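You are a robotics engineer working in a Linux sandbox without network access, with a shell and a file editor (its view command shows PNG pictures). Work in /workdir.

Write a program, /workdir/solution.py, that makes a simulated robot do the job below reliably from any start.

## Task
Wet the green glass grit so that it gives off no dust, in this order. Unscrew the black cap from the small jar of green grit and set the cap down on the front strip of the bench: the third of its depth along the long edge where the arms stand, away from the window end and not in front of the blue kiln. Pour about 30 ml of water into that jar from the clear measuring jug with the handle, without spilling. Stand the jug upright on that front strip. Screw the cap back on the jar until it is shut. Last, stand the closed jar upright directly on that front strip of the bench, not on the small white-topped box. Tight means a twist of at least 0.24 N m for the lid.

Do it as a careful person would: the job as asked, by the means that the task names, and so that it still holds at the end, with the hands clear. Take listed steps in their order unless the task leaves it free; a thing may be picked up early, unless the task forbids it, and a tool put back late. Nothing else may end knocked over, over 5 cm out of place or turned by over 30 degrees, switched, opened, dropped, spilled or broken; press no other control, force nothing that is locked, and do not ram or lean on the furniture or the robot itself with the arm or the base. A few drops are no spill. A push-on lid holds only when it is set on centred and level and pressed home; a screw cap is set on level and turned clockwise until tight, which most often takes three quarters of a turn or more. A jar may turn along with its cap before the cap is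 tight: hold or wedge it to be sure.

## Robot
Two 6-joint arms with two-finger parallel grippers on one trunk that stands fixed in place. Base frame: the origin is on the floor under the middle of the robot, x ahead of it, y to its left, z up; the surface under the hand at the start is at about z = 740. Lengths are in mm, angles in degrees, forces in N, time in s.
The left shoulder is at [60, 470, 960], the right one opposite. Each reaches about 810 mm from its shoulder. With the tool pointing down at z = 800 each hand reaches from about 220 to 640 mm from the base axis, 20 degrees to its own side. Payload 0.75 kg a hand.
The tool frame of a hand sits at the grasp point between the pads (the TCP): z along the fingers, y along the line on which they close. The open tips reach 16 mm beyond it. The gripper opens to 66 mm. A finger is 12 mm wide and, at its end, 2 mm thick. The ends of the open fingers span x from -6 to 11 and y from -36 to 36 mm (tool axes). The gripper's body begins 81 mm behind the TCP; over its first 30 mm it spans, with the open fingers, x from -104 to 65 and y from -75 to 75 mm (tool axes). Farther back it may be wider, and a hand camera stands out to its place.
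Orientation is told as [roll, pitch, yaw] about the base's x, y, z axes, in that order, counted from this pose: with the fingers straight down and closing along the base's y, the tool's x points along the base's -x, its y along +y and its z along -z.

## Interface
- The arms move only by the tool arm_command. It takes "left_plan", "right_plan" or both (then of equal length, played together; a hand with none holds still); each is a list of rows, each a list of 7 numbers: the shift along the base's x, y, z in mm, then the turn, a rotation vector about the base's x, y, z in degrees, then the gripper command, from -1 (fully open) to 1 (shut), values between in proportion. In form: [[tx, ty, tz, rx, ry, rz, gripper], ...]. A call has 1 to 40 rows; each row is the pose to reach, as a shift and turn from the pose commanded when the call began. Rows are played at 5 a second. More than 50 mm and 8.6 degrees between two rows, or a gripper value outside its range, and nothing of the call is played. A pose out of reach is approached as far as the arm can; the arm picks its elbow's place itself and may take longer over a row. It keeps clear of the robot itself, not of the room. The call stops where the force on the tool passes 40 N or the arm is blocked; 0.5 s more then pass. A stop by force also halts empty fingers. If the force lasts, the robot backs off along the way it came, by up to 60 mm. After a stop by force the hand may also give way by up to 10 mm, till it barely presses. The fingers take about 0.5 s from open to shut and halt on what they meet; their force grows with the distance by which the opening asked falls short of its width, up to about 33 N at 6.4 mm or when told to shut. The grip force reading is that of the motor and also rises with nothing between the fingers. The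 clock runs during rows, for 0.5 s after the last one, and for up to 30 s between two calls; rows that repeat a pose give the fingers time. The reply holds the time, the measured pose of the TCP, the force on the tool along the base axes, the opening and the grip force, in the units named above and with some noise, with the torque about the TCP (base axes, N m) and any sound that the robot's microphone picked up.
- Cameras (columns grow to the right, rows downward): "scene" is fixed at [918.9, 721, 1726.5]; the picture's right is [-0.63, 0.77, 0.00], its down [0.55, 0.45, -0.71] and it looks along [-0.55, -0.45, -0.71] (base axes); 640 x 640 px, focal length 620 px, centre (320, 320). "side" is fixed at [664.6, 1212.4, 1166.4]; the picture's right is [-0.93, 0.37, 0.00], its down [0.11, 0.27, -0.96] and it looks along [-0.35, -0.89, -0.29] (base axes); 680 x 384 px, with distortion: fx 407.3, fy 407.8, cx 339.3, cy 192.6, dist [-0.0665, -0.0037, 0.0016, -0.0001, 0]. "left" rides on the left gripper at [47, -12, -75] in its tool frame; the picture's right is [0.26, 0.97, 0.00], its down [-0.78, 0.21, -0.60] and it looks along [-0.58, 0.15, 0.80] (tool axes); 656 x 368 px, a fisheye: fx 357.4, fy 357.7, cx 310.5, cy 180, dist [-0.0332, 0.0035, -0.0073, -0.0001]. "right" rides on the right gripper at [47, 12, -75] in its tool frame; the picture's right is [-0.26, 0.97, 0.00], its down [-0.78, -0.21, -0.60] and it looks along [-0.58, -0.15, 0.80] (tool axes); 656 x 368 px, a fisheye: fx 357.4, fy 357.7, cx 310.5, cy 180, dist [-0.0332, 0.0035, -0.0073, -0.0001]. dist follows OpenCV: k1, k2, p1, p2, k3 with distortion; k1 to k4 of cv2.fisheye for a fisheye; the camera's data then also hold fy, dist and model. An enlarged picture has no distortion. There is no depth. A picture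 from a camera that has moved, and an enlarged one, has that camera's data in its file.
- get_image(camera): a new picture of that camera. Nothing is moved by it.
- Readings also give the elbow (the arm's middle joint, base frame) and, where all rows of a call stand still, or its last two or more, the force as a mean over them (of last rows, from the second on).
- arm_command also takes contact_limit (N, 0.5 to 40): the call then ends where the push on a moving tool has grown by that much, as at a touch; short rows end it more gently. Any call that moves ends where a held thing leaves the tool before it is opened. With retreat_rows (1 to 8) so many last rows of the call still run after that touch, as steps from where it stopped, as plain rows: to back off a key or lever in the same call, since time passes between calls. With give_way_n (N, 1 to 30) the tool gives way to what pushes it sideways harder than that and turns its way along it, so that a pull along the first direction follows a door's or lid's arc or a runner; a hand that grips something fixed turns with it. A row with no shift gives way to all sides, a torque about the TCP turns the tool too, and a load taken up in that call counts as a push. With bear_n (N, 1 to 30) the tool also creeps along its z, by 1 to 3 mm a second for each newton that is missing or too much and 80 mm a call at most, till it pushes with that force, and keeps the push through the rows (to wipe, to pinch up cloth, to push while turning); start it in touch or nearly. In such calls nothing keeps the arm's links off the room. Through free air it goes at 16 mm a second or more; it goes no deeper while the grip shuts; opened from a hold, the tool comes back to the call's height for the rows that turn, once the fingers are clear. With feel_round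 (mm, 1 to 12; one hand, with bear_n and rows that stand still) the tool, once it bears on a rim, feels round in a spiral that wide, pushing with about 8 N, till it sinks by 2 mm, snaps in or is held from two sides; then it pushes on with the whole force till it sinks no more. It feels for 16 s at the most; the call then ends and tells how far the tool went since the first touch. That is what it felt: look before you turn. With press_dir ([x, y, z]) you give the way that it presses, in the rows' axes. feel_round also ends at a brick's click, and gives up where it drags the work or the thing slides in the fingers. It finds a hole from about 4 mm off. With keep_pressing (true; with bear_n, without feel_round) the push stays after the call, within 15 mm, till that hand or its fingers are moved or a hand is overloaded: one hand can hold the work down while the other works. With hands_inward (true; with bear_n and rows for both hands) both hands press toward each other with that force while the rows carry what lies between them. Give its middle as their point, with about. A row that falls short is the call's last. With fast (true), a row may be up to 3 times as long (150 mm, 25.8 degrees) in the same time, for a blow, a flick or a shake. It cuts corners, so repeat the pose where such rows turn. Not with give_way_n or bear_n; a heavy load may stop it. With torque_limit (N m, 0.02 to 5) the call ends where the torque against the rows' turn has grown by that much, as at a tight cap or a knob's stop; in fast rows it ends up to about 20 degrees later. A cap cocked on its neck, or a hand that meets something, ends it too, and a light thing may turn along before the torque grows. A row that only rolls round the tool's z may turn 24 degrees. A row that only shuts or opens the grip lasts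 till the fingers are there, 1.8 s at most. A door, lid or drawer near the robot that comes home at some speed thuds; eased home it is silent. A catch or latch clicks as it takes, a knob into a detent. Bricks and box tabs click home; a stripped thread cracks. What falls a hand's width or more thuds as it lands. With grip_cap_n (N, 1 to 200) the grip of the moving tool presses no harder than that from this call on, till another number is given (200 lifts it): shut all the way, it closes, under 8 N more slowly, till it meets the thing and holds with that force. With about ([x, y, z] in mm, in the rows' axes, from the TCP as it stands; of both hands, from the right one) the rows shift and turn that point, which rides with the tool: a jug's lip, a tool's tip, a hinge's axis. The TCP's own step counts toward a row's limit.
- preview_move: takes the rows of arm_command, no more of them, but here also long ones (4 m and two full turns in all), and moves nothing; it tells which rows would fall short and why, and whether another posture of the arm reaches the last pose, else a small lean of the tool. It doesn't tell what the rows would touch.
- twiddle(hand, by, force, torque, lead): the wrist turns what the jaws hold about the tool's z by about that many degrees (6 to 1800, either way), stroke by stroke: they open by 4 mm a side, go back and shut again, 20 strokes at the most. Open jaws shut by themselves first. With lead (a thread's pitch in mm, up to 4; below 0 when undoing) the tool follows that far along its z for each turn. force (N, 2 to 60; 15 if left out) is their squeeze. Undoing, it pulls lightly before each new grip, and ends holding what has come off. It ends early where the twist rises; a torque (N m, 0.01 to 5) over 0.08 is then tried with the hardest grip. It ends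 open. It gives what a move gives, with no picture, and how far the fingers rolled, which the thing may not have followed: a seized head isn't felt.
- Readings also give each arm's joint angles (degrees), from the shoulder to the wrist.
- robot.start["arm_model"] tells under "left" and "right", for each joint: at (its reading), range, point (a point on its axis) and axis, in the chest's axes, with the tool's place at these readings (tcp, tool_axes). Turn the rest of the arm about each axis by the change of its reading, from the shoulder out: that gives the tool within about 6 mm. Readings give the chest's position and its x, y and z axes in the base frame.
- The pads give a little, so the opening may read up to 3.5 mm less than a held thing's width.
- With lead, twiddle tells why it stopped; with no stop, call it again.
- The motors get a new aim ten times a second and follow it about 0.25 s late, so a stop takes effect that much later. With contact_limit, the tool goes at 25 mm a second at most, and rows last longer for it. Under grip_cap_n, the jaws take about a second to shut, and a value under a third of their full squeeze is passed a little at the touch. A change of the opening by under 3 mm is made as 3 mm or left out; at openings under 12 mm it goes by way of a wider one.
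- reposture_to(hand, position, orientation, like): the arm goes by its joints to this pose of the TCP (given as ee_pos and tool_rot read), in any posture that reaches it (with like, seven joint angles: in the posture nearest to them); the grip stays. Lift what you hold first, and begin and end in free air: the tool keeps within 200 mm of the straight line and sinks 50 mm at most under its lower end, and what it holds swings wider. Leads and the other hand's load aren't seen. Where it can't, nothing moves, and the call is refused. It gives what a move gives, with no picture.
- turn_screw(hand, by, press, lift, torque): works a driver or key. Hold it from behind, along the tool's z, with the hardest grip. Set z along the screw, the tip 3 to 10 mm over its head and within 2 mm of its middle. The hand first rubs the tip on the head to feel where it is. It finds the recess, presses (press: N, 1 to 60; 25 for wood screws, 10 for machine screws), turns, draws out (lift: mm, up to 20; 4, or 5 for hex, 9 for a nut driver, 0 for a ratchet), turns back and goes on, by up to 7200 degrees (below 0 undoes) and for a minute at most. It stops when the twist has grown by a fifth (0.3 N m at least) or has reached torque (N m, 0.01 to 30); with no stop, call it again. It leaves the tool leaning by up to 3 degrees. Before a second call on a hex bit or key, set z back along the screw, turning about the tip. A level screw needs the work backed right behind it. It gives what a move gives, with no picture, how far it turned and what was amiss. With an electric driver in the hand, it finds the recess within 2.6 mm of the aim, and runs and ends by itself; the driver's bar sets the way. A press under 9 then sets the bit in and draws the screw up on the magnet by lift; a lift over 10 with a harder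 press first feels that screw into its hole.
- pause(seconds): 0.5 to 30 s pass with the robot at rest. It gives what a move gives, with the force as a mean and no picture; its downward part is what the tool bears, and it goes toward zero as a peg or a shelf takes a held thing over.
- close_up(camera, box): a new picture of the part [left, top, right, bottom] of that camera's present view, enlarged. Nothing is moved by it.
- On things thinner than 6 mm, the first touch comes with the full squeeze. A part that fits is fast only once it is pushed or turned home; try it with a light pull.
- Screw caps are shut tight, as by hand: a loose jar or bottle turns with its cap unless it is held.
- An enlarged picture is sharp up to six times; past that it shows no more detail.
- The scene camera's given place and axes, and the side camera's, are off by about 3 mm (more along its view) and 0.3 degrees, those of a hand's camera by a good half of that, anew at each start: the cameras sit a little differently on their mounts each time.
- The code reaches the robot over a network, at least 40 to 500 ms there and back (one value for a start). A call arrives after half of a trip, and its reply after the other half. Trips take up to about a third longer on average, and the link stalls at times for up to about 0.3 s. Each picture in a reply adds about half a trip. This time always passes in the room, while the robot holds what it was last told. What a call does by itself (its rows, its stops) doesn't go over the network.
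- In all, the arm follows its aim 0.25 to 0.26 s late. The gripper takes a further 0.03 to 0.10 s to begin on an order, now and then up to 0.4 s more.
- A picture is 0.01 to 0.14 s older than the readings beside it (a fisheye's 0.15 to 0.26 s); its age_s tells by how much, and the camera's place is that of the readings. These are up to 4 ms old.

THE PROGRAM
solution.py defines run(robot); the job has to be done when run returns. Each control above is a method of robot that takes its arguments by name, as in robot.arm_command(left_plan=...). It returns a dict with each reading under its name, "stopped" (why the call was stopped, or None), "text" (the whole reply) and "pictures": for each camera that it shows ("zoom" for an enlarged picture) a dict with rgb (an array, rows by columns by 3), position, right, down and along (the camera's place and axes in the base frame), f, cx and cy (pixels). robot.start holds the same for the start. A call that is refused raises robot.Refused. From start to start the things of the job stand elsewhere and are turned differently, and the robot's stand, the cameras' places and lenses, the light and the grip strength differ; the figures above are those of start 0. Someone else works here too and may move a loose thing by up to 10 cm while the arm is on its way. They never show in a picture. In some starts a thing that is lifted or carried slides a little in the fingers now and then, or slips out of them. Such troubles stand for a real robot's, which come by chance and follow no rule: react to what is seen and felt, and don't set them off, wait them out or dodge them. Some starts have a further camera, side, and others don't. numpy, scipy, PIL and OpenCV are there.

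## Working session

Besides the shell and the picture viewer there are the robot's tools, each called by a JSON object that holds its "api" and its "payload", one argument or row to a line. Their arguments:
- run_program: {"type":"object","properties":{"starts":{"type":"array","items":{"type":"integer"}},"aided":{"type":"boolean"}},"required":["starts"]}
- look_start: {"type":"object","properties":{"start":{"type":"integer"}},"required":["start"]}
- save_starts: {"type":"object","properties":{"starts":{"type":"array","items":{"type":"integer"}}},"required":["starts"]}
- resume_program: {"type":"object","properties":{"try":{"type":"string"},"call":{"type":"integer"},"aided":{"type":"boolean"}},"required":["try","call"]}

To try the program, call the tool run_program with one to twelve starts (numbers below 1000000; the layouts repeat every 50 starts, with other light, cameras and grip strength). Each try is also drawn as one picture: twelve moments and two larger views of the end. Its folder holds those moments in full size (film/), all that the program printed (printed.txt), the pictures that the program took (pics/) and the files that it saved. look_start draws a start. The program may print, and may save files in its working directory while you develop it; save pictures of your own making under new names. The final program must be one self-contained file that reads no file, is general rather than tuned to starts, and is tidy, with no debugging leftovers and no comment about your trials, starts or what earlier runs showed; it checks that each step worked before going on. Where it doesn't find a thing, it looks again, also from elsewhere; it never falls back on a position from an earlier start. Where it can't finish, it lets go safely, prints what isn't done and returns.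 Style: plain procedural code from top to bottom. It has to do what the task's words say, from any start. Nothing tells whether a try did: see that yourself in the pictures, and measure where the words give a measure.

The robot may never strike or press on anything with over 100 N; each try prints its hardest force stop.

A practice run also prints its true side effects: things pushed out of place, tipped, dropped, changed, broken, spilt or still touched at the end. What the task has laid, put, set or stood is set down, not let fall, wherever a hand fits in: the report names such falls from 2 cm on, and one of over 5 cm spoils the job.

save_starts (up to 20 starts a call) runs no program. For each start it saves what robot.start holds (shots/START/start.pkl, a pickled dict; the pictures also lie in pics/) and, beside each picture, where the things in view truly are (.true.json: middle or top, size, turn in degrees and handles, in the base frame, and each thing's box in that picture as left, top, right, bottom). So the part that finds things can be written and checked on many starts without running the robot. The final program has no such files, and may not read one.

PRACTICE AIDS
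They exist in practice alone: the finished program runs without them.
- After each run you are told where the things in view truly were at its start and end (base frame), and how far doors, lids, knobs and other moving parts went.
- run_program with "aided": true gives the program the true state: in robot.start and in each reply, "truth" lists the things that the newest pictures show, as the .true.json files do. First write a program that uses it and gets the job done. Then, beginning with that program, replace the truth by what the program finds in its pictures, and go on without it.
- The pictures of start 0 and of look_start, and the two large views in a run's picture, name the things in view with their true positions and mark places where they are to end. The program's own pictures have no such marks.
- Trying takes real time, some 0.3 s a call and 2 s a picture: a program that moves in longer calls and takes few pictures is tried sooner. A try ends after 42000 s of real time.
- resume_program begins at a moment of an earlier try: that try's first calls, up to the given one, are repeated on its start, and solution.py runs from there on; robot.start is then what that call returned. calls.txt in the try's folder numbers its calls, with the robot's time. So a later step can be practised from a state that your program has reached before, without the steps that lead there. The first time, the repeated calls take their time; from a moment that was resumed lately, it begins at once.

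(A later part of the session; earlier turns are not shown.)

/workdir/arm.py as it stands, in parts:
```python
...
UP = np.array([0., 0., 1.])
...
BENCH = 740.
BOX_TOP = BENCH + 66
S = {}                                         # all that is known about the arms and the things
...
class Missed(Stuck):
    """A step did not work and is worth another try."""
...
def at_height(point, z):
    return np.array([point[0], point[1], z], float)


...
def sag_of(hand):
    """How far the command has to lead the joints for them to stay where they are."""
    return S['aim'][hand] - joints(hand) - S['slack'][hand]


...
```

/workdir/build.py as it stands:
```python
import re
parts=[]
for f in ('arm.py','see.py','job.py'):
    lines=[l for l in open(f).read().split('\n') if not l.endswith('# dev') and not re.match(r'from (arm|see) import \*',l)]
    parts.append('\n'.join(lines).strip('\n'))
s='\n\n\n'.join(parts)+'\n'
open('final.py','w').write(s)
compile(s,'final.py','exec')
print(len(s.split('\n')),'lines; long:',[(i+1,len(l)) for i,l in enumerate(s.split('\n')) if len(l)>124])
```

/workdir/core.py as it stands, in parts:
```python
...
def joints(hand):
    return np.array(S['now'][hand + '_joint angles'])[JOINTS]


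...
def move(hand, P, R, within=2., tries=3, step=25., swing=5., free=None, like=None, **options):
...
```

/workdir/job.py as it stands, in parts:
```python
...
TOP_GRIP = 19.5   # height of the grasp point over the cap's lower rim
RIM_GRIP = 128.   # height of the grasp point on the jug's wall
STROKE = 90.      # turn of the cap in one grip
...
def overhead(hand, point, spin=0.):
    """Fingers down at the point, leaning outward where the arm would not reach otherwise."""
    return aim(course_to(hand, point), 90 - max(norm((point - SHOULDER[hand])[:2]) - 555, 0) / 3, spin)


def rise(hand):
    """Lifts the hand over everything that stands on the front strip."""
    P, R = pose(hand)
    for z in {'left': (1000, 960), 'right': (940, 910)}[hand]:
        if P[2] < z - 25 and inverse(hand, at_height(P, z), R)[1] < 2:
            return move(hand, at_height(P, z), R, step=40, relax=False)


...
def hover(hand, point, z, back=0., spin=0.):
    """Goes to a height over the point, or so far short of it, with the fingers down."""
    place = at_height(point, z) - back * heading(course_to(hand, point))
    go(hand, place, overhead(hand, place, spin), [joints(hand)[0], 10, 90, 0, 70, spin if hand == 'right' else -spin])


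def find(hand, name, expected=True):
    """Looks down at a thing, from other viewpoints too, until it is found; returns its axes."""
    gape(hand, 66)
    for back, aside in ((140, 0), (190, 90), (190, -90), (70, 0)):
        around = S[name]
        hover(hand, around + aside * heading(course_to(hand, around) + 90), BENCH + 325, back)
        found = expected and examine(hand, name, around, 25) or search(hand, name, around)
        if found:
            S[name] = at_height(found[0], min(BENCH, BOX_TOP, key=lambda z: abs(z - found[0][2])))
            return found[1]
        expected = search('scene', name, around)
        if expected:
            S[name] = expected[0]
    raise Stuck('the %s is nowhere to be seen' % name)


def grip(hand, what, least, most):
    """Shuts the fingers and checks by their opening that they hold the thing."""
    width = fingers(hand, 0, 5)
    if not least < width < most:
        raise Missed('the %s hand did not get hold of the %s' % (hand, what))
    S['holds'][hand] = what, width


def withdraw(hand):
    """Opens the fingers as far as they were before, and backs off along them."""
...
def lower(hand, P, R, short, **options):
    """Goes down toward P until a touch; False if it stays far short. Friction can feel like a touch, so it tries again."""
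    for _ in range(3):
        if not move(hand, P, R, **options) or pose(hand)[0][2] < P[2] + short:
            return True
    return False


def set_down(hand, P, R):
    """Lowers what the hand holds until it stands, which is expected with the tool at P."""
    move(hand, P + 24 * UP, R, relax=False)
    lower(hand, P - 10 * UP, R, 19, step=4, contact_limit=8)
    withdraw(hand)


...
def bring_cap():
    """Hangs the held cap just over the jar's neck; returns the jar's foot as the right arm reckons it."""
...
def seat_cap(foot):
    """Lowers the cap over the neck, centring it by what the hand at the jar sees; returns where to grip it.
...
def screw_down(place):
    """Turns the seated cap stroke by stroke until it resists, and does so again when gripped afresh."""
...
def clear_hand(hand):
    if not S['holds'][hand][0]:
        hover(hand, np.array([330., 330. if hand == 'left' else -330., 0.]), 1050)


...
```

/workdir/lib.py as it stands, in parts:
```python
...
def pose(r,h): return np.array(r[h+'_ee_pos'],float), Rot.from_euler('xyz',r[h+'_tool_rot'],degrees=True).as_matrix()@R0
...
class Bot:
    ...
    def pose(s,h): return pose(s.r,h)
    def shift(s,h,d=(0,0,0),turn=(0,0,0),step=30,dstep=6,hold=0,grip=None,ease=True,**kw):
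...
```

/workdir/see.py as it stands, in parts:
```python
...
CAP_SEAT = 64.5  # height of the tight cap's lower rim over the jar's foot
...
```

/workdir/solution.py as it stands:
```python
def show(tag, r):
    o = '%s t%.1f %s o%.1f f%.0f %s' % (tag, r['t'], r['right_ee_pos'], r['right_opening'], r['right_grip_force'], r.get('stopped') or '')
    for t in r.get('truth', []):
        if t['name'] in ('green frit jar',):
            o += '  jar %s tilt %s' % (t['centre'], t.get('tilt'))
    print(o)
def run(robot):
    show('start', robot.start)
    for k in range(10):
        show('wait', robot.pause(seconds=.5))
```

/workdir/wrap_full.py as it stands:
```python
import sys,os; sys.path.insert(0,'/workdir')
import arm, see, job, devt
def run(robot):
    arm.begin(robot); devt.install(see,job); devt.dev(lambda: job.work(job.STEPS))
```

```bash
cd /workdir && cp final.py solution.py && cp final.py final_041.py && cp job.py job_041.py && grep -n "take_top\|carry_jar\|def stand_jar\|def shut_jar\|TOP_GRIP" job.py && sed -n '/^def take_top/,/^def jar_pose/p' job.py && sed -n '/^def shut_jar/,/^def clear_hand/p' job.py; sed -n '/^def withdraw/,/^def gape/p' job.py
```

```text
10:TOP_GRIP = 19.5   # height of the grasp point over the cap's lower rim
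207:def take_top(name, spin):
225:    move('right', top + TOP_GRIP * UP, R, step=10, within=2)
230:def carry_jar(goal):
245:        take_top('jar', 0)
246:        carry_jar(at_height(S['box'], BOX_TOP))
355:    take_top('jar', clear_spin() + STROKE)
376:    set_down('right', S['park'] + TOP_GRIP * UP, R)
396:        take_top('cap', 0)
661:    return P + TOP_GRIP * R[:, 2]
682:    travel('right', inverse('right', foot + 75 * UP - TOP_GRIP * R[:, 2], R)[0] - 2.8 * SHOULDER_JOINT, step=12)
705:            centre('right', TOP_GRIP, (foot + .2 * max(height - MOUTH, 0) * outward)[:2], .45)
718:            return at_height(pose('right')[0], foot[2] + CAP_SEAT + TOP_GRIP)
746:def shut_jar():
750:    take_top('cap', clear_spin())
757:def stand_jar():
760:        take_top('jar', 0)
761:    carry_jar(S['park'])
def take_top(name, spin):
    """Grips the loose cap, or the jar by its top, from above with the right hand."""
    part = 'cap' if name == 'cap' or S['shut'] else 'jar'
    below = CAP_SEAT * UP * (name == 'jar')
    gape('right', 66)
    hover('right', S[name], (S[name] + below)[2] + 105, spin=spin)
    for _ in range(4):
        top, R = S[name] + below, overhead('right', S[name], spin)
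        move('right', top + 52 * UP, R, relax=False)
        found = examine('right', part, top if part == 'cap' else S[name])
        if not found:
            withdraw('right')
            find('right', name)
            raise Missed('the %s was not where it had been seen' % name)
        top = found[0] + below * (part == 'jar')
        S[name] = at_height(top, S[name][2])
        if norm((top - pose('right')[0])[:2]) < 6:
            break
    move('right', top + TOP_GRIP * UP, R, step=10, within=2)
    S['sag'] = sag_of('right')
    grip('right', name, *((39, 46) if part == 'cap' else (33, 46)))


def carry_jar(goal):
    """Stands the jar, whose top the right hand holds, at the goal."""
    P, height = pose('right')[0], pose('right')[0][2] - S['jar'][2]
    R = overhead('right', goal, joints('right')[5])
    shift('right', (BOX_TOP + height + 36 - P[2]) * UP, step=12)
    move('right', at_height(goal, BOX_TOP + height + 30), R, step=25)
    S['jar'] = goal
    set_down('right', goal + height * UP, R)


def centre_jar():
    """Puts the jar back on the middle of the box, where the left hand has room to hold it."""
    calibrate('right', 120, 1056)
    find('right', 'jar')
    if norm(S['jar'] - at_height(S['box'], BOX_TOP)) > 12:
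        take_top('jar', 0)
        carry_jar(at_height(S['box'], BOX_TOP))


def jar_pose(back, up):
def shut_jar():
    if cap_on_jar():
        open_jar()
    hold_jar()
    take_top('cap', clear_spin())
    shift('right', (BOX_TOP + 150 - pose('right')[0][2]) * UP)
    checkpoint('picked')  # dev
    screw_down(seat_cap(bring_cap()))
    withdraw('left')


def stand_jar():
    if not S['holds']['right'][0]:
        find('right', 'jar')
        take_top('jar', 0)
    carry_jar(S['park'])
    find('right', 'jar')
    if norm(S['jar'] - S['park']) > 40:
        raise Missed('the jar does not stand where it was set down')
    rise('left')


# ---- The job ----

def free_hand(hand):
    held, (P, R) = S['holds'][hand][0], pose(hand)
    if held == 'cap':
        park_cap()
    elif held == 'handle':
        return_jug()
    elif held == 'rim':
        set_down(hand, at_height(P, BENCH + RIM_GRIP), R)
    else:
        withdraw(hand)


def clear_hand(hand):
def withdraw(hand):
    """Opens the fingers as far as they were before, and backs off along them."""
    S['holds'][hand] = None, 0.
    if opening(hand) < S['gape'][hand] - 3:
        fingers(hand, S['gape'][hand])
    P, R = pose(hand)
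    for back in (65, 45):
        if P[2] < 930 and inverse(hand, P - back * R[:, 2] + 10 * UP, R)[1] < 5:
            return move(hand, P - back * R[:, 2] + 10 * UP, R, step=22)


def gape(hand, width):
```

```bash
cd /workdir && python3 - <<'EOF'
s=open('job.py').read()
def rep(a,b):
    global s
    assert s.count(a)==1,(s.count(a),a)
    s=s.replace(a,b)
rep("""RIM_GRIP = 128.""","""BODY_GRIP = 47.   # height of the grasp point on the jar when it is carried
RIM_GRIP = 128.""")
rep('''def take_top(name, spin):
    """Grips the loose cap, or the jar by its top, from above with the right hand."""
''','''def straddle(name, spin):
    """Lowers the right hand's open fingers round the loose cap or the jar's top; returns the pose that it aimed for."""
''')
rep('''    move('right', top + TOP_GRIP * UP, R, step=10, within=2)
    S['sag'] = sag_of('right')
    grip('right', name, *((39, 46) if part == 'cap' else (33, 46)))


def carry_jar(goal):
    """Stands the jar, whose top the right hand holds, at the goal."""
    P, height = pose('right')[0], pose('right')[0][2] - S['jar'][2]
    R = overhead('right', goal, joints('right')[5])
    shift('right', (BOX_TOP + height + 36 - P[2]) * UP, step=12)
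''','''    move('right', top + TOP_GRIP * UP, R, step=10, within=2)
    return top + TOP_GRIP * UP, R


def take_top(name, spin):
    """Grips the cap, loose or on the jar, from above with the right hand."""
    straddle(name, spin)
    S['sag'] = sag_of('right')
    grip('right', name, 39, 46)


def carry_jar(goal):
    """Takes the jar by its body, which leaves it room to slide in the fingers, and stands it at the goal."""
    P, R = straddle('jar', 0)
    if not lower('right', P + (BODY_GRIP - CAP_SEAT - TOP_GRIP) * UP, R, 8, step=5, contact_limit=15):
        raise Missed('a finger met the jar')
    grip('right', 'jar body', 46, 54)
    height, R = pose('right')[0][2] - S['jar'][2], overhead('right', goal)
    shift('right', (BOX_TOP + 36 - S['jar'][2]) * UP, step=12)
''')
rep("""        take_top('jar', 0)
        carry_jar(at_height""","""        carry_jar(at_height""")
rep("""    screw_down(seat_cap(bring_cap()))
    withdraw('left')
""","""    screw_down(seat_cap(bring_cap()))
    withdraw('left')
    withdraw('right')
""")
rep("""    if not S['holds']['right'][0]:
        find('right', 'jar')
        take_top('jar', 0)
    carry_jar(S['park'])
""","""    find('right', 'jar')
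    clear_hand('left')
    carry_jar(S['park'])
""")
rep("""        raise Missed('the jar does not stand where it was set down')
    rise('left')
""","""        raise Missed('the jar does not stand where it was set down')
""")
rep("""        set_down(hand, at_height(P, BENCH + RIM_GRIP), R)
""","""        set_down(hand, at_height(P, BENCH + RIM_GRIP), R)
    elif held == 'jar body':
        lower(hand, at_height(P, BENCH + BODY_GRIP - 10), R, 19, step=4, contact_limit=8)
        withdraw(hand)
""")
clear='''def clear_hand(hand):
    if not S['holds'][hand][0]:
        hover(hand, np.array([330., 330. if hand == 'left' else -330., 0.]), 1050)


'''
rep(clear,'')
rep("def find(hand, name", clear+"def find(hand, name")
open('job.py','w').write(s)
EOF
python3 build.py; cp wrap_full.py solution.py
```

```text
1503 lines; long: []
```

{"api": "run_program", "payload": {
  "starts": [1003,60,317,331,304,329],
  "aided": true
}}

```text
start 1003: the program ran to its end; ended at 292 s after 172 calls; force stops 0; side effects: water jug tipped; spilled 93 ml or g; something was spilt; picture: runs/045_start1003/film.png
truly, at the start (base frame, mm): green frit jar middle [430.0, -200.0, 842.0], turned -90.0 degrees; lid middle [430.0, -200.0, 876.0], turned -90.0 degrees; bench front strip top [450.0, 100.0, 740.0], turned -90.0 degrees; measuring jug middle [468.0, 162.0, 812.0], turned 1.0 degrees; dark lens box middle [430.0, -200.0, 773.0], turned -90.0 degrees
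truly, at the end (base frame, mm): green frit jar middle [428.0, -202.0, 842.0], turned -92.0 degrees; lid middle [440.0, -364.0, 746.0], turned -112.0 degrees; bench front strip top [450.0, 100.0, 740.0], turned -90.0 degrees; measuring jug middle [568.0, 218.0, 797.0], turned 5.0 degrees; dark lens box middle [430.0, -200.0, 773.0], turned -90.0 degrees; spark lighter middle [618.0, 158.0, 750.0], turned -85.0 degrees; lighter button middle [615.0, 188.0, 761.0], slid to -0.0 (shut 0.0, open 6.0); coral base on its handle middle [624.0, 491.0, 767.0], turned -90.0 degrees; scrap glass tin middle [650.0, -385.0, 770.0], turned -90.0 degrees; quench jar middle [675.0, -280.0, 790.0], turned -90.0 degrees; lid middle [685.0, -195.0, 810.0], turned -90.0 degrees
truly, parts that move: ultraviolet lamp slider slides from 0 (shut) to 8 (open) mm: -0 at the start, -0 to -0 on the way, -0 at the end; lighter button slides from 0 (shut) to 6 (open) mm: -0 at the start, -0 to -0 on the way, -0 at the end; tweezer arm turns from 0 (shut) to 5 (open) degrees: -0 at the start, -0 to -0 on the way, -0 at the end; kiln door turns from 0 (shut) to 92 (open) degrees: 0 at the start, 0 to 0 on the way, 0 at the end; kiln rod flap turns from 0 (shut) to 120 (open) degrees: -0 at the start, -0 to -0 on the way, -0 at the end; top drawer slides from 0 (shut) to 290 (open) mm: 0 at the start, 0 to 0 on the way, 0 at the end

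start 60: the program ran to its end; ended at 401 s after 244 calls; force stops 0; side effects: none; picture: runs/045_start60/film.png
truly, at the start (base frame, mm): green frit jar middle [380.0, -100.0, 842.0], turned -90.0 degrees; lid middle [380.0, -100.0, 876.0], turned -90.0 degrees; bench front strip top [400.0, 200.0, 740.0], turned -90.0 degrees; measuring jug middle [381.0, 150.0, 812.0], turned 134.0 degrees; dark lens box middle [380.0, -100.0, 773.0], turned -90.0 degrees; ultraviolet lamp slider middle [555.0, 21.0, 769.0], slid to -0.0 (shut 0.0, open 8.0)
truly, at the end (base frame, mm): green frit jar middle [385.0, -267.0, 776.0], turned -102.0 degrees; lid middle [385.0, -267.0, 810.0], turned -9.0 degrees; bench front strip top [400.0, 200.0, 740.0], turned -90.0 degrees; measuring jug middle [434.0, 190.0, 812.0], turned 70.0 degrees; lighter button middle [555.0, 287.0, 761.0], slid to -0.0 (shut 0.0, open 6.0); spark lighter middle [555.0, 258.0, 750.0], turned -90.0 degrees; dark lens box middle [380.0, -100.0, 773.0], turned -90.0 degrees; glass mashing tweezers middle [600.0, 275.0, 748.0], turned -90.0 degrees; tweezer arm middle [612.0, 253.0, 748.0], turned to -0.0 degrees (shut 0.0, open 5.0); tungsten pick middle [645.0, 290.0, 747.0], turned -90.0 degrees; coral base on its handle middle [574.0, 591.0, 767.0], turned -90.0 degrees; scrap glass tin middle [600.0, -285.0, 770.0], turned -90.0 degrees
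truly, parts that move: ultraviolet lamp slider slides from 0 (shut) to 8 (open) mm: -0 at the start, -0 to -0 on the way, -0 at the end; lighter button slides from 0 (shut) to 6 (open) mm: -0 at the start, -0 to -0 on the way, -0 at the end; tweezer arm turns from 0 (shut) to 5 (open) degrees: -0 at the start, -0 to -0 on the way, -0 at the end; kiln rod flap turns from 0 (shut) to 120 (open) degrees: -0 at the start, -0 to -0 on the way, -0 at the end; kiln door turns from 0 (shut) to 92 (open) degrees: 0 at the start, 0 to 0 on the way, 0 at the end

start 317: the program ran to its end; ended at 389 s after 226 calls; force stops 0; side effects: none; picture: runs/045_start317/film.png
truly, at the start (base frame, mm): green frit jar middle [330.0, -100.0, 842.0], turned -90.0 degrees; lid middle [330.0, -100.0, 876.0], turned -90.0 degrees; bench front strip top [350.0, 200.0, 740.0], turned -90.0 degrees; measuring jug middle [288.0, 130.0, 812.0], turned 73.0 degrees; dark lens box middle [330.0, -100.0, 773.0], turned -90.0 degrees; ultraviolet lamp slider middle [505.0, 21.0, 769.0], slid to -0.0 (shut 0.0, open 8.0); lid middle [585.0, -95.0, 810.0], turned -90.0 degrees; ultraviolet hand lamp middle [505.0, 23.0, 754.0], turned -90.0 degrees; lid middle [600.0, -30.0, 810.0], turned -90.0 degrees; quench jar middle [575.0, -180.0, 790.0], turned -90.0 degrees; lighter button middle [505.0, 287.0, 761.0], slid to -0.0 (shut 0.0, open 6.0); coral frit jar middle [585.0, -95.0, 776.0], turned -90.0 degrees
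truly, at the end (base frame, mm): green frit jar middle [342.0, -266.0, 776.0], turned -109.0 degrees; lid middle [342.0, -266.0, 810.0], turned -21.0 degrees; bench front strip top [350.0, 200.0, 740.0], turned -90.0 degrees; measuring jug middle [385.0, 189.0, 812.0], turned 60.0 degrees; lighter button middle [505.0, 287.0, 761.0], slid to -0.0 (shut 0.0, open 6.0); spark lighter middle [505.0, 258.0, 750.0], turned -90.0 degrees; glass mashing tweezers middle [550.0, 275.0, 748.0], turned -90.0 degrees; tweezer arm middle [562.0, 253.0, 748.0], turned to -0.0 degrees (shut 0.0, open 5.0); tungsten pick middle [595.0, 290.0, 747.0], turned -90.0 degrees; coral base on its handle middle [524.0, 591.0, 767.0], turned -90.0 degrees; dark lens box middle [330.0, -100.0, 773.0], turned -90.0 degrees; graphite reamer middle [625.0, 288.0, 749.0], turned -90.0 degrees; ultraviolet lamp slider middle [505.0, 21.0, 769.0], slid to -0.0 (shut 0.0, open 8.0); scrap glass tin middle [550.0, -285.0, 770.0], turned -90.0 degrees; kiln door middle [610.0, -534.0, 918.0], turned to 0.0 degrees (shut 0.0, open 92.0)
truly, parts that move: ultraviolet lamp slider slides from 0 (shut) to 8 (open) mm: -0 at the start, -0 to -0 on the way, -0 at the end; lighter button slides from 0 (shut) to 6 (open) mm: -0 at the start, -0 to -0 on the way, -0 at the end; tweezer arm turns from 0 (shut) to 5 (open) degrees: -0 at the start, -0 to -0 on the way, -0 at the end; kiln door turns from 0 (shut) to 92 (open) degrees: 0 at the start, 0 to 0 on the way, 0 at the end

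start 331: the program ran to its end; ended at 431 s after 236 calls; force stops 1, the hardest at 40 N; side effects: none; picture: runs/045_start331/film.png
truly, at the start (base frame, mm): green frit jar middle [330.0, -200.0, 842.0], turned -90.0 degrees; lid middle [330.0, -200.0, 876.0], turned -90.0 degrees; bench front strip top [350.0, 100.0, 740.0], turned -90.0 degrees; measuring jug middle [318.0, 41.0, 812.0], turned -98.0 degrees; ultraviolet lamp slider middle [505.0, -79.0, 769.0], slid to -0.0 (shut 0.0, open 8.0); dark lens box middle [330.0, -200.0, 773.0], turned -90.0 degrees; lighter button middle [505.0, 187.0, 761.0], slid to -0.0 (shut 0.0, open 6.0); ultraviolet hand lamp middle [505.0, -77.0, 754.0], turned -90.0 degrees; spark lighter middle [505.0, 158.0, 750.0], turned -90.0 degrees; glass mashing tweezers middle [550.0, 175.0, 748.0], turned -90.0 degrees; tweezer arm middle [562.0, 153.0, 748.0], turned to -0.0 degrees (shut 0.0, open 5.0)
truly, at the end (base frame, mm): green frit jar middle [344.0, -361.0, 776.0], turned -109.0 degrees; lid middle [344.0, -361.0, 810.0], turned -24.0 degrees; bench front strip top [350.0, 100.0, 740.0], turned -90.0 degrees; measuring jug middle [396.0, 112.0, 812.0], turned 45.0 degrees; coral base on its handle middle [524.0, 491.0, 767.0], turned -90.0 degrees; lighter button middle [505.0, 187.0, 761.0], slid to -0.0 (shut 0.0, open 6.0); spark lighter middle [505.0, 158.0, 750.0], turned -90.0 degrees; dark lens box middle [330.0, -199.0, 773.0], turned -90.0 degrees; glass mashing tweezers middle [550.0, 175.0, 748.0], turned -90.0 degrees; tungsten pick middle [595.0, 190.0, 747.0], turned -90.0 degrees; tweezer arm middle [562.0, 153.0, 748.0], turned to -0.0 degrees (shut 0.0, open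 5.0); graphite reamer middle [625.0, 188.0, 749.0], turned -90.0 degrees; scrap glass tin middle [550.0, -385.0, 770.0], turned -90.0 degrees
truly, parts that move: ultraviolet lamp slider slides from 0 (shut) to 8 (open) mm: -0 at the start, -0 to -0 on the way, -0 at the end; lighter button slides from 0 (shut) to 6 (open) mm: -0 at the start, -0 to -0 on the way, -0 at the end; tweezer arm turns from 0 (shut) to 5 (open) degrees: -0 at the start, -0 to -0 on the way, -0 at the end; kiln door turns from 0 (shut) to 92 (open) degrees: 0 at the start, 0 to 0 on the way, 0 at the end; kiln rod flap turns from 0 (shut) to 120 (open) degrees: -0 at the start, -0 to -0 on the way, -0 at the end; top drawer slides from 0 (shut) to 290 (open) mm: 0 at the start, 0 to 0 on the way, 0 at the end

start 304: the program ran to its end; ended at 421 s after 254 calls; force stops 0; side effects: none; picture: runs/045_start304/film.png
truly, at the start (base frame, mm): green frit jar middle [430.0, -200.0, 842.0], turned -90.0 degrees; lid middle [430.0, -200.0, 876.0], turned -90.0 degrees; bench front strip top [450.0, 100.0, 740.0], turned -90.0 degrees; measuring jug middle [463.0, -17.0, 812.0], turned 9.0 degrees; dark lens box middle [430.0, -200.0, 773.0], turned -90.0 degrees
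truly, at the end (base frame, mm): green frit jar middle [438.0, -363.0, 776.0], turned -111.0 degrees; lid middle [438.0, -363.0, 810.0], turned -18.0 degrees; bench front strip top [450.0, 100.0, 740.0], turned -90.0 degrees; measuring jug middle [489.0, 268.0, 812.0], turned 79.0 degrees; dark lens box middle [430.0, -201.0, 773.0], turned -90.0 degrees; lighter button middle [605.0, 187.0, 761.0], slid to -0.0 (shut 0.0, open 6.0); coral base on its handle middle [624.0, 491.0, 767.0], turned -90.0 degrees; spark lighter middle [605.0, 158.0, 750.0], turned -90.0 degrees; glass mashing tweezers middle [650.0, 175.0, 748.0], turned -90.0 degrees
truly, parts that move: ultraviolet lamp slider slides from 0 (shut) to 8 (open) mm: -0 at the start, -0 to -0 on the way, -0 at the end; lighter button slides from 0 (shut) to 6 (open) mm: -0 at the start, -0 to -0 on the way, -0 at the end; tweezer arm turns from 0 (shut) to 5 (open) degrees: -0 at the start, -0 to -0 on the way, -0 at the end; kiln door turns from 0 (shut) to 92 (open) degrees: 0 at the start, 0 to 0 on the way, 0 at the end; kiln rod flap turns from 0 (shut) to 120 (open) degrees: -0 at the start, -0 to -0 on the way, -0 at the end; top drawer slides from 0 (shut) to 290 (open) mm: 0 at the start, 0 to 0 on the way, 0 at the end

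start 329: the program ran to its end; ended at 392 s after 228 calls; force stops 0; side effects: none; picture: runs/045_start329/film.png
truly, at the start (base frame, mm): green frit jar middle [330.0, -200.0, 842.0], turned -90.0 degrees; lid middle [330.0, -200.0, 876.0], turned -90.0 degrees; bench front strip top [350.0, 100.0, 740.0], turned -90.0 degrees; measuring jug middle [335.0, 60.0, 812.0], turned -107.0 degrees; dark lens box middle [330.0, -200.0, 773.0], turned -90.0 degrees; ultraviolet lamp slider middle [505.0, -79.0, 769.0], slid to -0.0 (shut 0.0, open 8.0); lighter button middle [505.0, 187.0, 761.0], slid to -0.0 (shut 0.0, open 6.0); ultraviolet hand lamp middle [505.0, -77.0, 754.0], turned -90.0 degrees; spark lighter middle [505.0, 157.0, 750.0], turned -90.0 degrees; lid middle [585.0, -195.0, 810.0], turned -90.0 degrees; glass mashing tweezers middle [550.0, 175.0, 748.0], turned -90.0 degrees; tweezer arm middle [562.0, 153.0, 748.0], turned to -0.0 degrees (shut 0.0, open 5.0); quench jar middle [575.0, -280.0, 790.0], turned -90.0 degrees
truly, at the end (base frame, mm): green frit jar middle [343.0, -365.0, 776.0], turned -116.0 degrees; lid middle [343.0, -365.0, 810.0], turned -58.0 degrees; bench front strip top [350.0, 100.0, 740.0], turned -90.0 degrees; measuring jug middle [393.0, 100.0, 812.0], turned 46.0 degrees; lighter button middle [505.0, 187.0, 761.0], slid to -0.0 (shut 0.0, open 6.0); spark lighter middle [505.0, 157.0, 750.0], turned -90.0 degrees; coral base on its handle middle [524.0, 491.0, 767.0], turned -90.0 degrees; dark lens box middle [330.0, -201.0, 773.0], turned -90.0 degrees; glass mashing tweezers middle [550.0, 175.0, 748.0], turned -90.0 degrees; tungsten pick middle [595.0, 190.0, 747.0], turned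 -90.0 degrees; tweezer arm middle [562.0, 153.0, 748.0], turned to -0.0 degrees (shut 0.0, open 5.0); graphite reamer middle [625.0, 187.0, 749.0], turned -90.0 degrees
truly, parts that move: ultraviolet lamp slider slides from 0 (shut) to 8 (open) mm: -0 at the start, -0 to -0 on the way, -0 at the end; lighter button slides from 0 (shut) to 6 (open) mm: -0 at the start, -0 to -0 on the way, -0 at the end; tweezer arm turns from 0 (shut) to 5 (open) degrees: -0 at the start, -0 to -0 on the way, -0 at the end; kiln door turns from 0 (shut) to 92 (open) degrees: 0 at the start, 0 to 0 on the way, 0 at the end
```

```bash
cd /workdir && cp final.py solution.py; grep -n "While\|Stopped\|Done\|>>" runs/045_*/out.txt | cut -c1-250; echo; awk '/CHECKPOINT open_jar/{on=1} on' runs/045_start1003/out.txt | cut -c1-230 | head -130
```

```text
runs/045_start1003/out.txt:25:   >> ["stopped in row 11 (left hand): the force on the tool changed by as much as was asked; the commanded pose now lies on the row's line, as far along as the tool got"]
runs/045_start1003/out.txt:120:   >> ["stopped in row 11 (right hand): the force on the tool changed by as much as was asked; the commanded pose now lies on the row's line, as far along as the tool got"]
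runs/045_start1003/out.txt:221:While standing the jug on the front strip: the handle slipped out of the left hand.
runs/045_start1003/out.txt:264:While standing the jug on the front strip: the jug is nowhere to be seen.
runs/045_start1003/out.txt:267:Stopped. Not done: standing the jug on the front strip; screwing the cap back on; standing the jar on the front strip.
runs/045_start304/out.txt:16:While making room beside the jar: the jug was not where it had been seen.
runs/045_start304/out.txt:30:   >> ["stopped in row 15 (left hand): the force on the tool changed by as much as was asked; the commanded pose now lies on the row's line, as far along as the tool got"]
runs/045_start304/out.txt:42:   >> ["stopped in row 13 (left hand): the force on the tool changed by as much as was asked; the commanded pose now lies on the row's line, as far along as the tool got"]
runs/045_start304/out.txt:64:While unscrewing the cap and setting it down: the jar was not in the middle of the box.
runs/045_start304/out.txt:151:   >> ["stopped in row 9 (right hand): the force on the tool changed by as much as was asked; the commanded pose now lies on the row's line, as far along as the tool got"]
runs/045_start304/out.txt:248:   >> ["stopped in row 10 (left hand): the force on the tool changed by as much as was asked; the commanded pose now lies on the row's line, as far along as the tool got"]
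runs/045_start304/out.txt:376:   >> ['stopped in row 22 (right hand): the torque grew by the amount asked; the commanded pose is now the measured one']
runs/045_start304/out.txt:392:   >> ['stopped in row 3 (right hand): the torque grew by the amount asked; the commanded pose is now the measured one']
runs/045_start304/out.txt:429:   >> ["stopped in row 10 (right hand): the force on the tool changed by as much as was asked; the commanded pose now lies on the row's line, as far along as the tool got"]
runs/045_start304/out.txt:437:Done: about 32 ml of water are in the jar, and it is shut.
runs/045_start317/out.txt:26:   >> ["stopped in row 9 (left hand): the force on the tool changed by as much as was asked; the commanded pose now lies on the row's line, as far along as the tool got"]
runs/045_start317/out.txt:117:   >> ["stopped in row 10 (right hand): the force on the tool changed by as much as was asked; the commanded pose now lies on the row's line, as far along as the tool got"]
runs/045_start317/out.txt:213:   >> ["stopped in row 12 (left hand): the force on the tool changed by as much as was asked; the commanded pose now lies on the row's line, as far along as the tool got"]
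runs/045_start317/out.txt:338:   >> ['stopped in row 23 (right hand): the torque grew by the amount asked; the commanded pose is now the measured one']
runs/045_start317/out.txt:356:   >> ['stopped in row 3 (right hand): the torque grew by the amount asked; the commanded pose is now the measured one']
runs/045_start317/out.txt:393:   >> ["stopped in row 11 (right hand): the force on the tool changed by as much as was asked; the commanded pose now lies on the row's line, as far along as the tool got"]
runs/045_start317/out.txt:401:Done: about 29 ml of water are in the jar, and it is shut.
runs/045_start329/out.txt:26:   >> ["stopped in row 8 (left hand): the force on the tool changed by as much as was asked; the commanded pose now lies on the row's line, as far along as the tool got"]
runs/045_start329/out.txt:119:   >> ["stopped in row 10 (right hand): the force on the tool changed by as much as was asked; the commanded pose now lies on the row's line, as far along as the tool got"]
runs/045_start329/out.txt:349:   >> ['stopped in row 9 (right hand): the torque grew by the amount asked; the commanded pose is now the measured one']
runs/045_start329/out.txt:361:   >> ['stopped in row 3 (right hand): the torque grew by the amount asked; the commanded pose is now the measured one']
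runs/045_start329/out.txt:397:   >> ["stopped in row 9 (right hand): the force on the tool changed by as much as was asked; the commanded pose now lies on the row's line, as far along as the tool got"]
runs/045_start329/out.txt:405:Done: about 32 ml of water are in the jar, and it is shut.
runs/045_start331/out.txt:26:   >> ["stopped in row 10 (left hand): the force on the tool changed by as much as was asked; the commanded pose now lies on the row's line, as far along as the tool got"]
runs/045_start331/out.txt:118:   >> ["stopped in row 9 (right hand): the force on the tool changed by as much as was asked; the commanded pose now lies on the row's line, as far along as the tool got"]
runs/045_start331/out.txt:367:   >> ['stopped in row 4 (right hand): the torque grew by the amount asked; the commanded pose is now the measured one']
runs/045_start331/out.txt:380:   >> ['stopped in row 3 (right hand): the torque grew by the amount asked; the commanded pose is now the measured one']
runs/045_start331/out.txt:422:   >> ['stopped in row 4 (right hand): the force on the tool passed its limit at 40 N (the readings are from after the stop); the commanded pose is now the measured one']
runs/045_start331/out.txt:425:   >> ["stopped in row 3 (right hand): the force on the tool changed by as much as was asked; the commanded pose now lies on the row's line, as far along as the tool got"]
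runs/045_start331/out.txt:427:   >> ["stopped in row 3 (right hand): the force on the tool changed by as much as was asked; the commanded pose now lies on the row's line, as far along as the tool got"]
runs/045_start331/out.txt:435:Done: about 30 ml of water are in the jar, and it is shut.
runs/045_start60/out.txt:25:   >> ["stopped in row 9 (left hand): the force on the tool changed by as much as was asked; the commanded pose now lies on the row's line, as far along as the tool got"]
runs/045_start60/out.txt:131:   >> ["stopped in row 9 (right hand): the force on the tool changed by as much as was asked; the commanded pose now lies on the row's line, as far along as the tool got"]
runs/045_start60/out.txt:222:   >> ["stopped in row 11 (left hand): the force on the tool changed by as much as was asked; the commanded pose now lies on the row's line, as far along as the tool got"]
runs/045_start60/out.txt:372:   >> ['stopped in row 25 (right hand): the torque grew by the amount asked; the commanded pose is now the measured one']
runs/045_start60/out.txt:389:   >> ['stopped in row 3 (right hand): the torque grew by the amount asked; the commanded pose is now the measured one']
runs/045_start60/out.txt:431:   >> ["stopped in row 10 (right hand): the force on the tool changed by as much as was asked; the commanded pose now lies on the row's line, as far along as the tool got"]
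runs/045_start60/out.txt:439:Done: about 28 ml of water are in the jar, and it is shut.

CHECKPOINT open_jar 71 real 225
 72 133.2 r move<rise              [ 436.6 -363.8  939. ] q [  16.5   10.3  100.3   -1.7   68.6 -144.4] F [0.2, -0.9, -9.2] [0.22, -0.37, -0.03] o 65.8
 73 134.6 r reposture<watch        [ 492.1 -351.7  986.2] q [   6.4   23.3   74.9   20.6   89.4 -114.4] F [-19.8, -1.5, -4.3] [-0.1, -0.45, -0.11] o 65.8
   box [-3.7 -3.  -1.  -0.7  0.4  0.5] [24 14 17 24]
 75 137.4 l move<rise              [ 385.2 -151.7  994.9] q [ 66.5  38.8  70.1 101.1 -18.7  91.3] F [0.4, 0.4, -8.1] [-0.09, 0.01, -0.34] o 66.1
 76 140.4 l reposture<go           [ 361.   285.6 1053.5] q [31.  -0.6 92.6  2.9 87.5  5.5] F [14.4, -9.5, 4.3] [-0.24, -0.25, 0.05] o 66.1
   examine left jug [478.2 214.7 743.4] [ 0.9 -2.1  3.4] 71 0.68
   examine right jar [ 423.9 -202.1  804.8] [-0.8 -0.8 -2.5] 0 0.81
 82 144.6 l fingers<gape           [ 360.2  287.8 1053.4] q [31.  -0.8 92.7  2.5 87.7  5.5] F [9.4, -5.6, -0.5] [-0.25, -0.29, 0.02] o 36.0
 83 148.3 l reposture<go           [457.1 321.1 982.6] q [ 21.7   0.  147.8   7.4 -53.5   1.7] F [3.8, -1.4, 8.4] [0.11, 0.38, -0.1] o 36.0
   examine right jug [486.1 223.2 739.5] [ 7.9  8.5 -0.5] 71 0.61
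 85 151.7 l move<take_jug          [467.7 318.4 835.4] q [ 21.3  38.1 142.2   5.9 -85.7   4.5] F [-4.8, 2.3, 2.6] [0.03, 0.19, -0.06] o 36.0
 86 153.1 l move<take_jug          [469.8 318.8 838.8] q [ 21.1  37.8 142.    5.7 -85.8   4.2] F [-4.3, 0.1, -5.1] [-0.02, -0.12, 0.08] o 36.0
   examine right jug [486.2 221.1 740.1] [8.  6.4 0.1] 71 0.58
 88 156.2 l move<take_jug          [513.3 304.  841.9] q [ 20.5  38.2 133.2   5.1 -77.9   3.9] F [-5.9, 3.2, 3.3] [0.04, 0.15, 0.02] o 36.0
 89 158.1 l fingers<grip           [513.9 304.2 842.2] q [ 20.4  38.2 133.1   5.2 -77.9   4.2] F [-3.4, 2.1, 2.3] [-0.06, 0.28, -0.02] o 8.4
 90 160.1 l move<shift             [513.9 303.9 862.8] q [ 20.5  33.3 134.4   5.2 -73.8   2.8] F [8.9, -3.1, -20.2] [0.11, -0.43, -0.06] o 8.1
         true  jug [488, 228, 828, 71, 3]
CHECKPOINT jug 90 real 262
 91 162.3 l move<shift             [510.7 305.4 989.5] q [ 20.5   6.3 136.1   6.2 -47.8   1. ] F [-1.3, 0.7, -17.2] [0.14, -0.47, -0.07] o 8.1
         true  jug [484, 229, 954, 71, 4]
 92 166.8 l travel<bring_jug       [ 551.1  -55.5 1005.9] q [ 49.3  41.6  71.6  35.1 -22.6 -22.6] F [-8.1, 7.0, -2.3] [0.03, -0.33, 0.15] o 4.9
         true  jug [495, -112, 979, 51, 1]
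 93 170.2 l bring_jug<wet_grit     [ 532.1  -76.5 1013.7] q [ 54.   43.2  68.1  53.3 -27.5 -83.7] F [-13.4, 19.6, 1.1] [0.23, 0.09, -0.34] o 4.9
         true  jug [502, -100, 938, 51, 43]
 94 173.8 l bring_jug<wet_grit     [ 513.9  -87.9 1018.5] q [  60.1   47.2   59.    80.4  -40.3 -118.8] F [-10.1, 19.3, -3.0] [0.0, -0.02, -0.11] o 3.5
         true  jug [486, -102, 938, 59, 54]
CHECKPOINT brought 94 real 281
 95 175.8 r reposture<watch        [ 328.8 -318.1  973.8] q [ 23.1 -18.4 128.9  13.2  49.1 -38.4] F [12.4, 3.4, 2.4] [-0.05, 0.43, 0.07] o 65.8
   frame [ 2.1 -2.2 -3. ] [ 1.1 -3.3 -1.6] 0.75
 97 179.1 r reposture<watch        [ 491.6 -356.   855.2] q [  -4.4   48.1   76.    49.7   94.8 -136.2] F [-18.5, 2.7, 5.4] [-0.35, -0.24, -0.24] o 65.8
   frame [ 1.  -2.3  1.9] [-0.   0.3  1.4] 0.61
   jug [-7.9  5.9  8.6] [-0.5  1.7  1.7] 0.47 [0.39, 0.54]
 99 183.1 l aim_spout<fill_jar     [ 521.2  -95.7 1006.1] q [  59.4   49.7   55.9   81.6  -38.1 -121.3] F [-15.3, 23.8, 0.0] [0.08, -0.29, 0.3] o 3.5
         true  jug [493, -107, 926, 56, 55]
   arm miss [-0.   0.2 -0.3 -0.1  0.2 -0.3]
100 184.5 l aim_spout<fill_jar     [ 521.9  -96.9 1006.1] q [  59.4   50.2   55.3   81.5  -38.1 -121.8] F [-14.6, 25.1, 1.1] [0.08, -0.13, -0.14] o 3.5
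   arm miss [-0.  -0.3  0.3  0.   0.2  0.2]
101 185.8 l aim_spout<fill_jar     [ 521.5  -97.8 1003.7] q [  59.3   50.2   55.6   81.   -37.5 -121.1] F [10.6, -21.1, -7.1] [0.01, -0.1, 0.38] o 3.5
         true  jug [493, -108, 923, 56, 55]
   arm miss [ 0.1 -0.3 -0.   0.5 -0.4 -0.5]
102 187.1 l aim_spout<fill_jar     [ 522.1  -96.7 1004.6] q [  59.3   50.1   55.3   82.   -37.8 -122.3] F [-2.9, 7.1, -8.8] [0.05, -0.08, -0.41] o 3.5
   arm miss [ 0.1 -0.2  0.3 -0.5 -0.1  0.7]
103 189.6 l aim_spout<fill_jar     [521.8 -93.8 996.5] q [  59.4   50.1   55.5   85.8  -37.9 -124.8] F [5.8, -11.5, -5.4] [0.06, -0.17, 0.01] o 3.5
         true  jug [491, -104, 917, 53, 55]
   frame [ 1.1 -1.9  1.5] [0.2 0.3 1.1] 0.61
   jug [ 0.6 -0.7 -0.6] [-0.2 -0.3 -0. ] 0.56 [0.56]
106 194.7 l dash<pour              [521.5 -93.9 995.7] q [  59.4   50.    55.5   86.6  -37.7 -126.6] F [0.9, -0.1, -5.5] [0.05, -0.08, -0.41] o 3.5
         true  jug [490, -102, 916, 52, 56]
   alike 1.0
   DASH tilt 63.0 now [ 0.9 -1.1  2.8 56. ] level 2.4 ml 0.0
   frame [ 1.2 -2.   1.6] [0.3 0.3 1.2] 0.61
   jug [ 0.9 -2.7 -0.2] [-0.8 -0.2  1.3] 0.52 [0.52]
109 200.9 l dash<pour              [ 518.6 -101.5 1002.6] q [  59.4   49.9   55.5   82.8  -35.9 -127.1] F [-8.6, 15.6, -4.1] [0.01, -0.11, -0.39] o 3.5
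         true  jug [491, -105, 921, 51, 59]
   alike 1.0
   DASH tilt 66.23 now [-0.4 -0.4  2.4 59.2] level 2.4 ml 0.0
   frame [ 1.  -2.2  1.9] [0.  0.3 1.5] 0.61
   jug [ 3.8 -4.8  0.8] [-2.2 -2.8  2.5] 0.47 [0.47]
112 207.1 l dash<pour              [ 515.  -111.1 1012.4] q [  59.4   49.9   55.2   77.2  -33.9 -125.9] F [5.5, -8.2, -5.4] [0.08, -0.04, -0.39] o 3.5
         true  jug [493, -111, 929, 51, 62]
   alike 1.0
   DASH tilt 69.46 now [-0.5 -2.5  5.2 62.2] level 2.4 ml 0.0
   frame [ 1.2 -2.3  1.7] [0.1 0.3 1.3] 0.6
   jug [-0.9 -4.1 -0.9] [-0.5  0.4 -0.7] 0.53 [0.53]
115 213.4 l dash<pour              [ 513.  -115.8 1016.8] q [  59.4   49.9   55.2   74.   -32.8 -126.7] F [7.9, -11.7, -4.3] [0.1, -0.02, -0.43] o 3.5
         true  jug [495, -112, 933, 50, 66]
   alike 0.96
   DASH tilt 72.7 now [ 1.2  0.6  3.2 65.7] level 14.8 ml 12.4
   frame [-0.4  2.4  2. ] [0.4 0.5 2.3] 0.56
   jug [-0.4 -5.4 -0.8] [-1.3  0.  -0.3] 0.52 [0.51]
118 219.4 l dash<pour              [ 510.3 -120.7 1018.9] q [  59.3   49.8   55.4   71.   -31.5 -126. ] F [2.7, -4.2, -1.8] [0.09, 0.07, -0.39] o 3.5
         true  jug [495, -114, 934, 49, 67]
   alike 0.9
   DASH tilt 74.3 now [ 0.2  0.8  1.9 67.5] level 22.8 ml 21.1
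   frame [ 0.7 -1.6  1.6] [-0.   0.2  1.3] 0.53
   jug [-1. -4. -0.] [-0.7  1.3 -0.4] 0.52 [0.52]
121 225.2 l dash<pour              [ 509.5 -121.8 1023.6] q [  59.4   49.8   55.1   69.9  -31.7 -125.5] F [4.6, -4.8, -2.5] [0.11, -0.02, -0.39] o 3.5
         true  jug [495, -115, 939, 51, 68]
   alike 0.91
   DASH tilt 74.94 now [ 1.3 -0.7  5.7 67.9] level 26.4 ml 28.4
CHECKPOINT poured 122 real 1199
CHECKPOINT wet_grit 122 real 1199
123 230.3 l back_off<return_jug    [ 521.4  -97.4 1009.8] q [  59.4   49.8   55.5   80.8  -37.8 -121.2] F [-4.9, 6.0, -3.4] [0.02, -0.07, 0.37] o 3.5
         true  jug [494, -108, 929, 57, 55]
124 233.5 l return_jug<stand_jug   [ 539.2  -90.5 1008.2] q [ 53.8  47.   63.1  50.6 -26.6 -84.6] F [18.0, -23.8, -10.6] [-0.13, -0.25, 0.28] o 3.5
         true  jug [506, -108, 932, 50, 46]
125 237.1 l return_jug<stand_jug   [ 553.5  -67.1 1012.5] q [ 49.8  43.7  68.1  34.8 -23.8 -24.4] F [9.0, -10.9, -5.6] [0.03, -0.5, 0.18] o 3.5
         true  jug [493, -118, 985, 51, 1]
126 241.7 l travel<return_jug      [514.9 304.9 981.1] q [ 20.4   9.8 136.    6.1 -53.4   0.3] F [8.4, -1.5, -5.9] [0.26, 0.15, -0.1] o 2.6
         true  jug [469, 236, 951, 73, 6]
TROUBLE stand_jug the handle slipped out of the left hand
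While standing the jug on the front strip: the handle slipped out of the left hand.
127 244.1 r move<withdraw          [ 516.8 -408.   889.1] q [  -9.7   51.1   63.1   48.4  105.6 -131.2] F [-4.6, 1.6, 1.2] [0.1, -0.03, -0.06] o 65.8
128 245.6 l fingers<withdraw       [514.8 305.5 981. ] q [ 20.3   9.7 136.1   6.  -53.5   0.7] F [5.4, -1.1, -5.4] [0.18, 0.15, 0.01] o 35.7
         true  jug [488, 274, 908, 73, 48]
129 246.8 r move<rise              [ 517.3 -407.5  929.7] q [  -9.7   47.9   61.3   50.2  109.2 -126.2] F [-0.6, 0.9, -7.8] [-0.31, -0.31, -0.28] o 65.8
         true  jug [489, 273, 908, 75, 48]
130 249.3 r reposture<go           [ 332.1 -329.  1040.9] q [ 27.9  -8.2 102.9  -0.9  85.9  -3.2] F [13.2, 6.3, 5.3] [-0.09, 0.45, 0.02] o 65.8
         true  jug [488, 274, 908, 73, 48]
131 252.9 l reposture<go           [ 329.9  330.  1037. ] q [ 27.2  -9.2 105.2   2.6  84.1   5.2] F [-0.3, -0.5, -9.8] [-0.06, -0.35, 0.05] o 35.7
         true  jug [570, 218, 797, 5, 86]
132 255.2 r reposture<watch        [ 490.9 -351.6  985.5] q [   6.4   23.5   74.7   21.3   88.9 -113.3] F [-18.0, -1.5, -4.2] [-0.1, -0.19, -0.1] o 65.8
         true  jug [568, 218, 797, 5, 86]
133 256.4 l fingers<gape           [ 329.9  330.1 1038.6] q [ 27.2  -9.3 105.1   2.6  84.2   5.2] F [-0.4, 0.2, -7.6] [-0.23, -0.21, -0.01] o 65.5
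134 257.6 l reposture<go           [ 356.6  290.5 1059.9] q [31.  -2.6 93.6  2.5 87.3  5.4] F [-12.0, 8.1, -8.7] [-0.13, -0.34, 0.02] o 65.5
   examine left jug [504.9 233.3 729.1] [ 26.8  18.6 -10.9] -173 0.19
   examine left jug [406.9  87.3 742.9] [-0.3  0.6  2.9] 157 0.28
   examine left jug [560.8  50.1 742.6] [-2.4  2.4  2.6] 147 0.2
   examine left jug [562.8  47.9 741.2] [-21.4   0.2   1.2] 148 0.2
   examine scene jug [595.3 234.6 744.8] [2.2 3.9 4.8] -45 0.24
   examine scene jug [603.8 274.7 747.3] [4.7 5.  7.3] -37 0.25
   examine scene jug [349.9 321.6 733. ] [-6.3 -5.1 -7. ] -112 0.25
144 265.9 l reposture<go           [ 350.6  356.9 1056.5] q [ 20.9  -8.4 100.7   2.6  87.4   5.1] F [15.1, -5.8, 6.4] [-0.03, 0.38, -0.01] o 65.5
   examine left jug [461.9 120.2 748.2] [0.8 0.4 8.2] 1 0.25
   examine left jug [492.6 251.3 749.2] [-4.6 -9.4  9.2] -63 0.26
   examine left jug [451.9 150.6 746.9] [ 20.8 -17.1   6.9] -11 0.24
   examine scene jug [594.8 233.5 743.3] [1.7 2.7 3.3] -44 0.24
   examine scene jug [356.2 326.4 741.8] [ 0.  -0.4  1.8] -112 0.25
   examine scene jug [600.8 272.  746. ] [-1.4  2.3  6. ] -45 0.27
153 273.4 l reposture<go           [ 291.3  264.9 1055.4] q [ 41.7  -8.4 100.9   2.5  87.2   5.8] F [6.5, -5.3, 0.3] [0.19, 0.19, -0.05] o 65.5
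   examine left jug [586.  336.3 730.7] [ 1.8  0.6 -9.3] 15 0.28
   examine left jug [476.3 226.1 740.7] [-2.9 -1.6  0.7] -135 0.2
   examine left jug [302.6  52.4 730.2] [-5.6  7.7 -9.8] -31 0.25
   examine scene jug [593.5 236.3 745.2] [0.3 5.6 5.2] -46 0.22
   examine scene jug [606.2 278.4 752.1] [ 7.   8.7 12.1] -36 0.25
   examine scene jug [353.6 325.7 737.4] [-2.6 -1.  -2.6] -111 0.26
162 281.2 l reposture<go           [ 415.6  251.5 1059.3] q [31.1 11.4 75.9  2.6 91.2  5.2] F [-17.0, 8.9, -9.1] [-0.22, -0.28, 0.01] o 65.5
   examine left jug [467.2  44.7 732. ] [ 3. -3. -8.] 147 0.2
   examine left jug [557.8 242.8 744.7] [-2.4  0.1  4.7] 94 0.23
```

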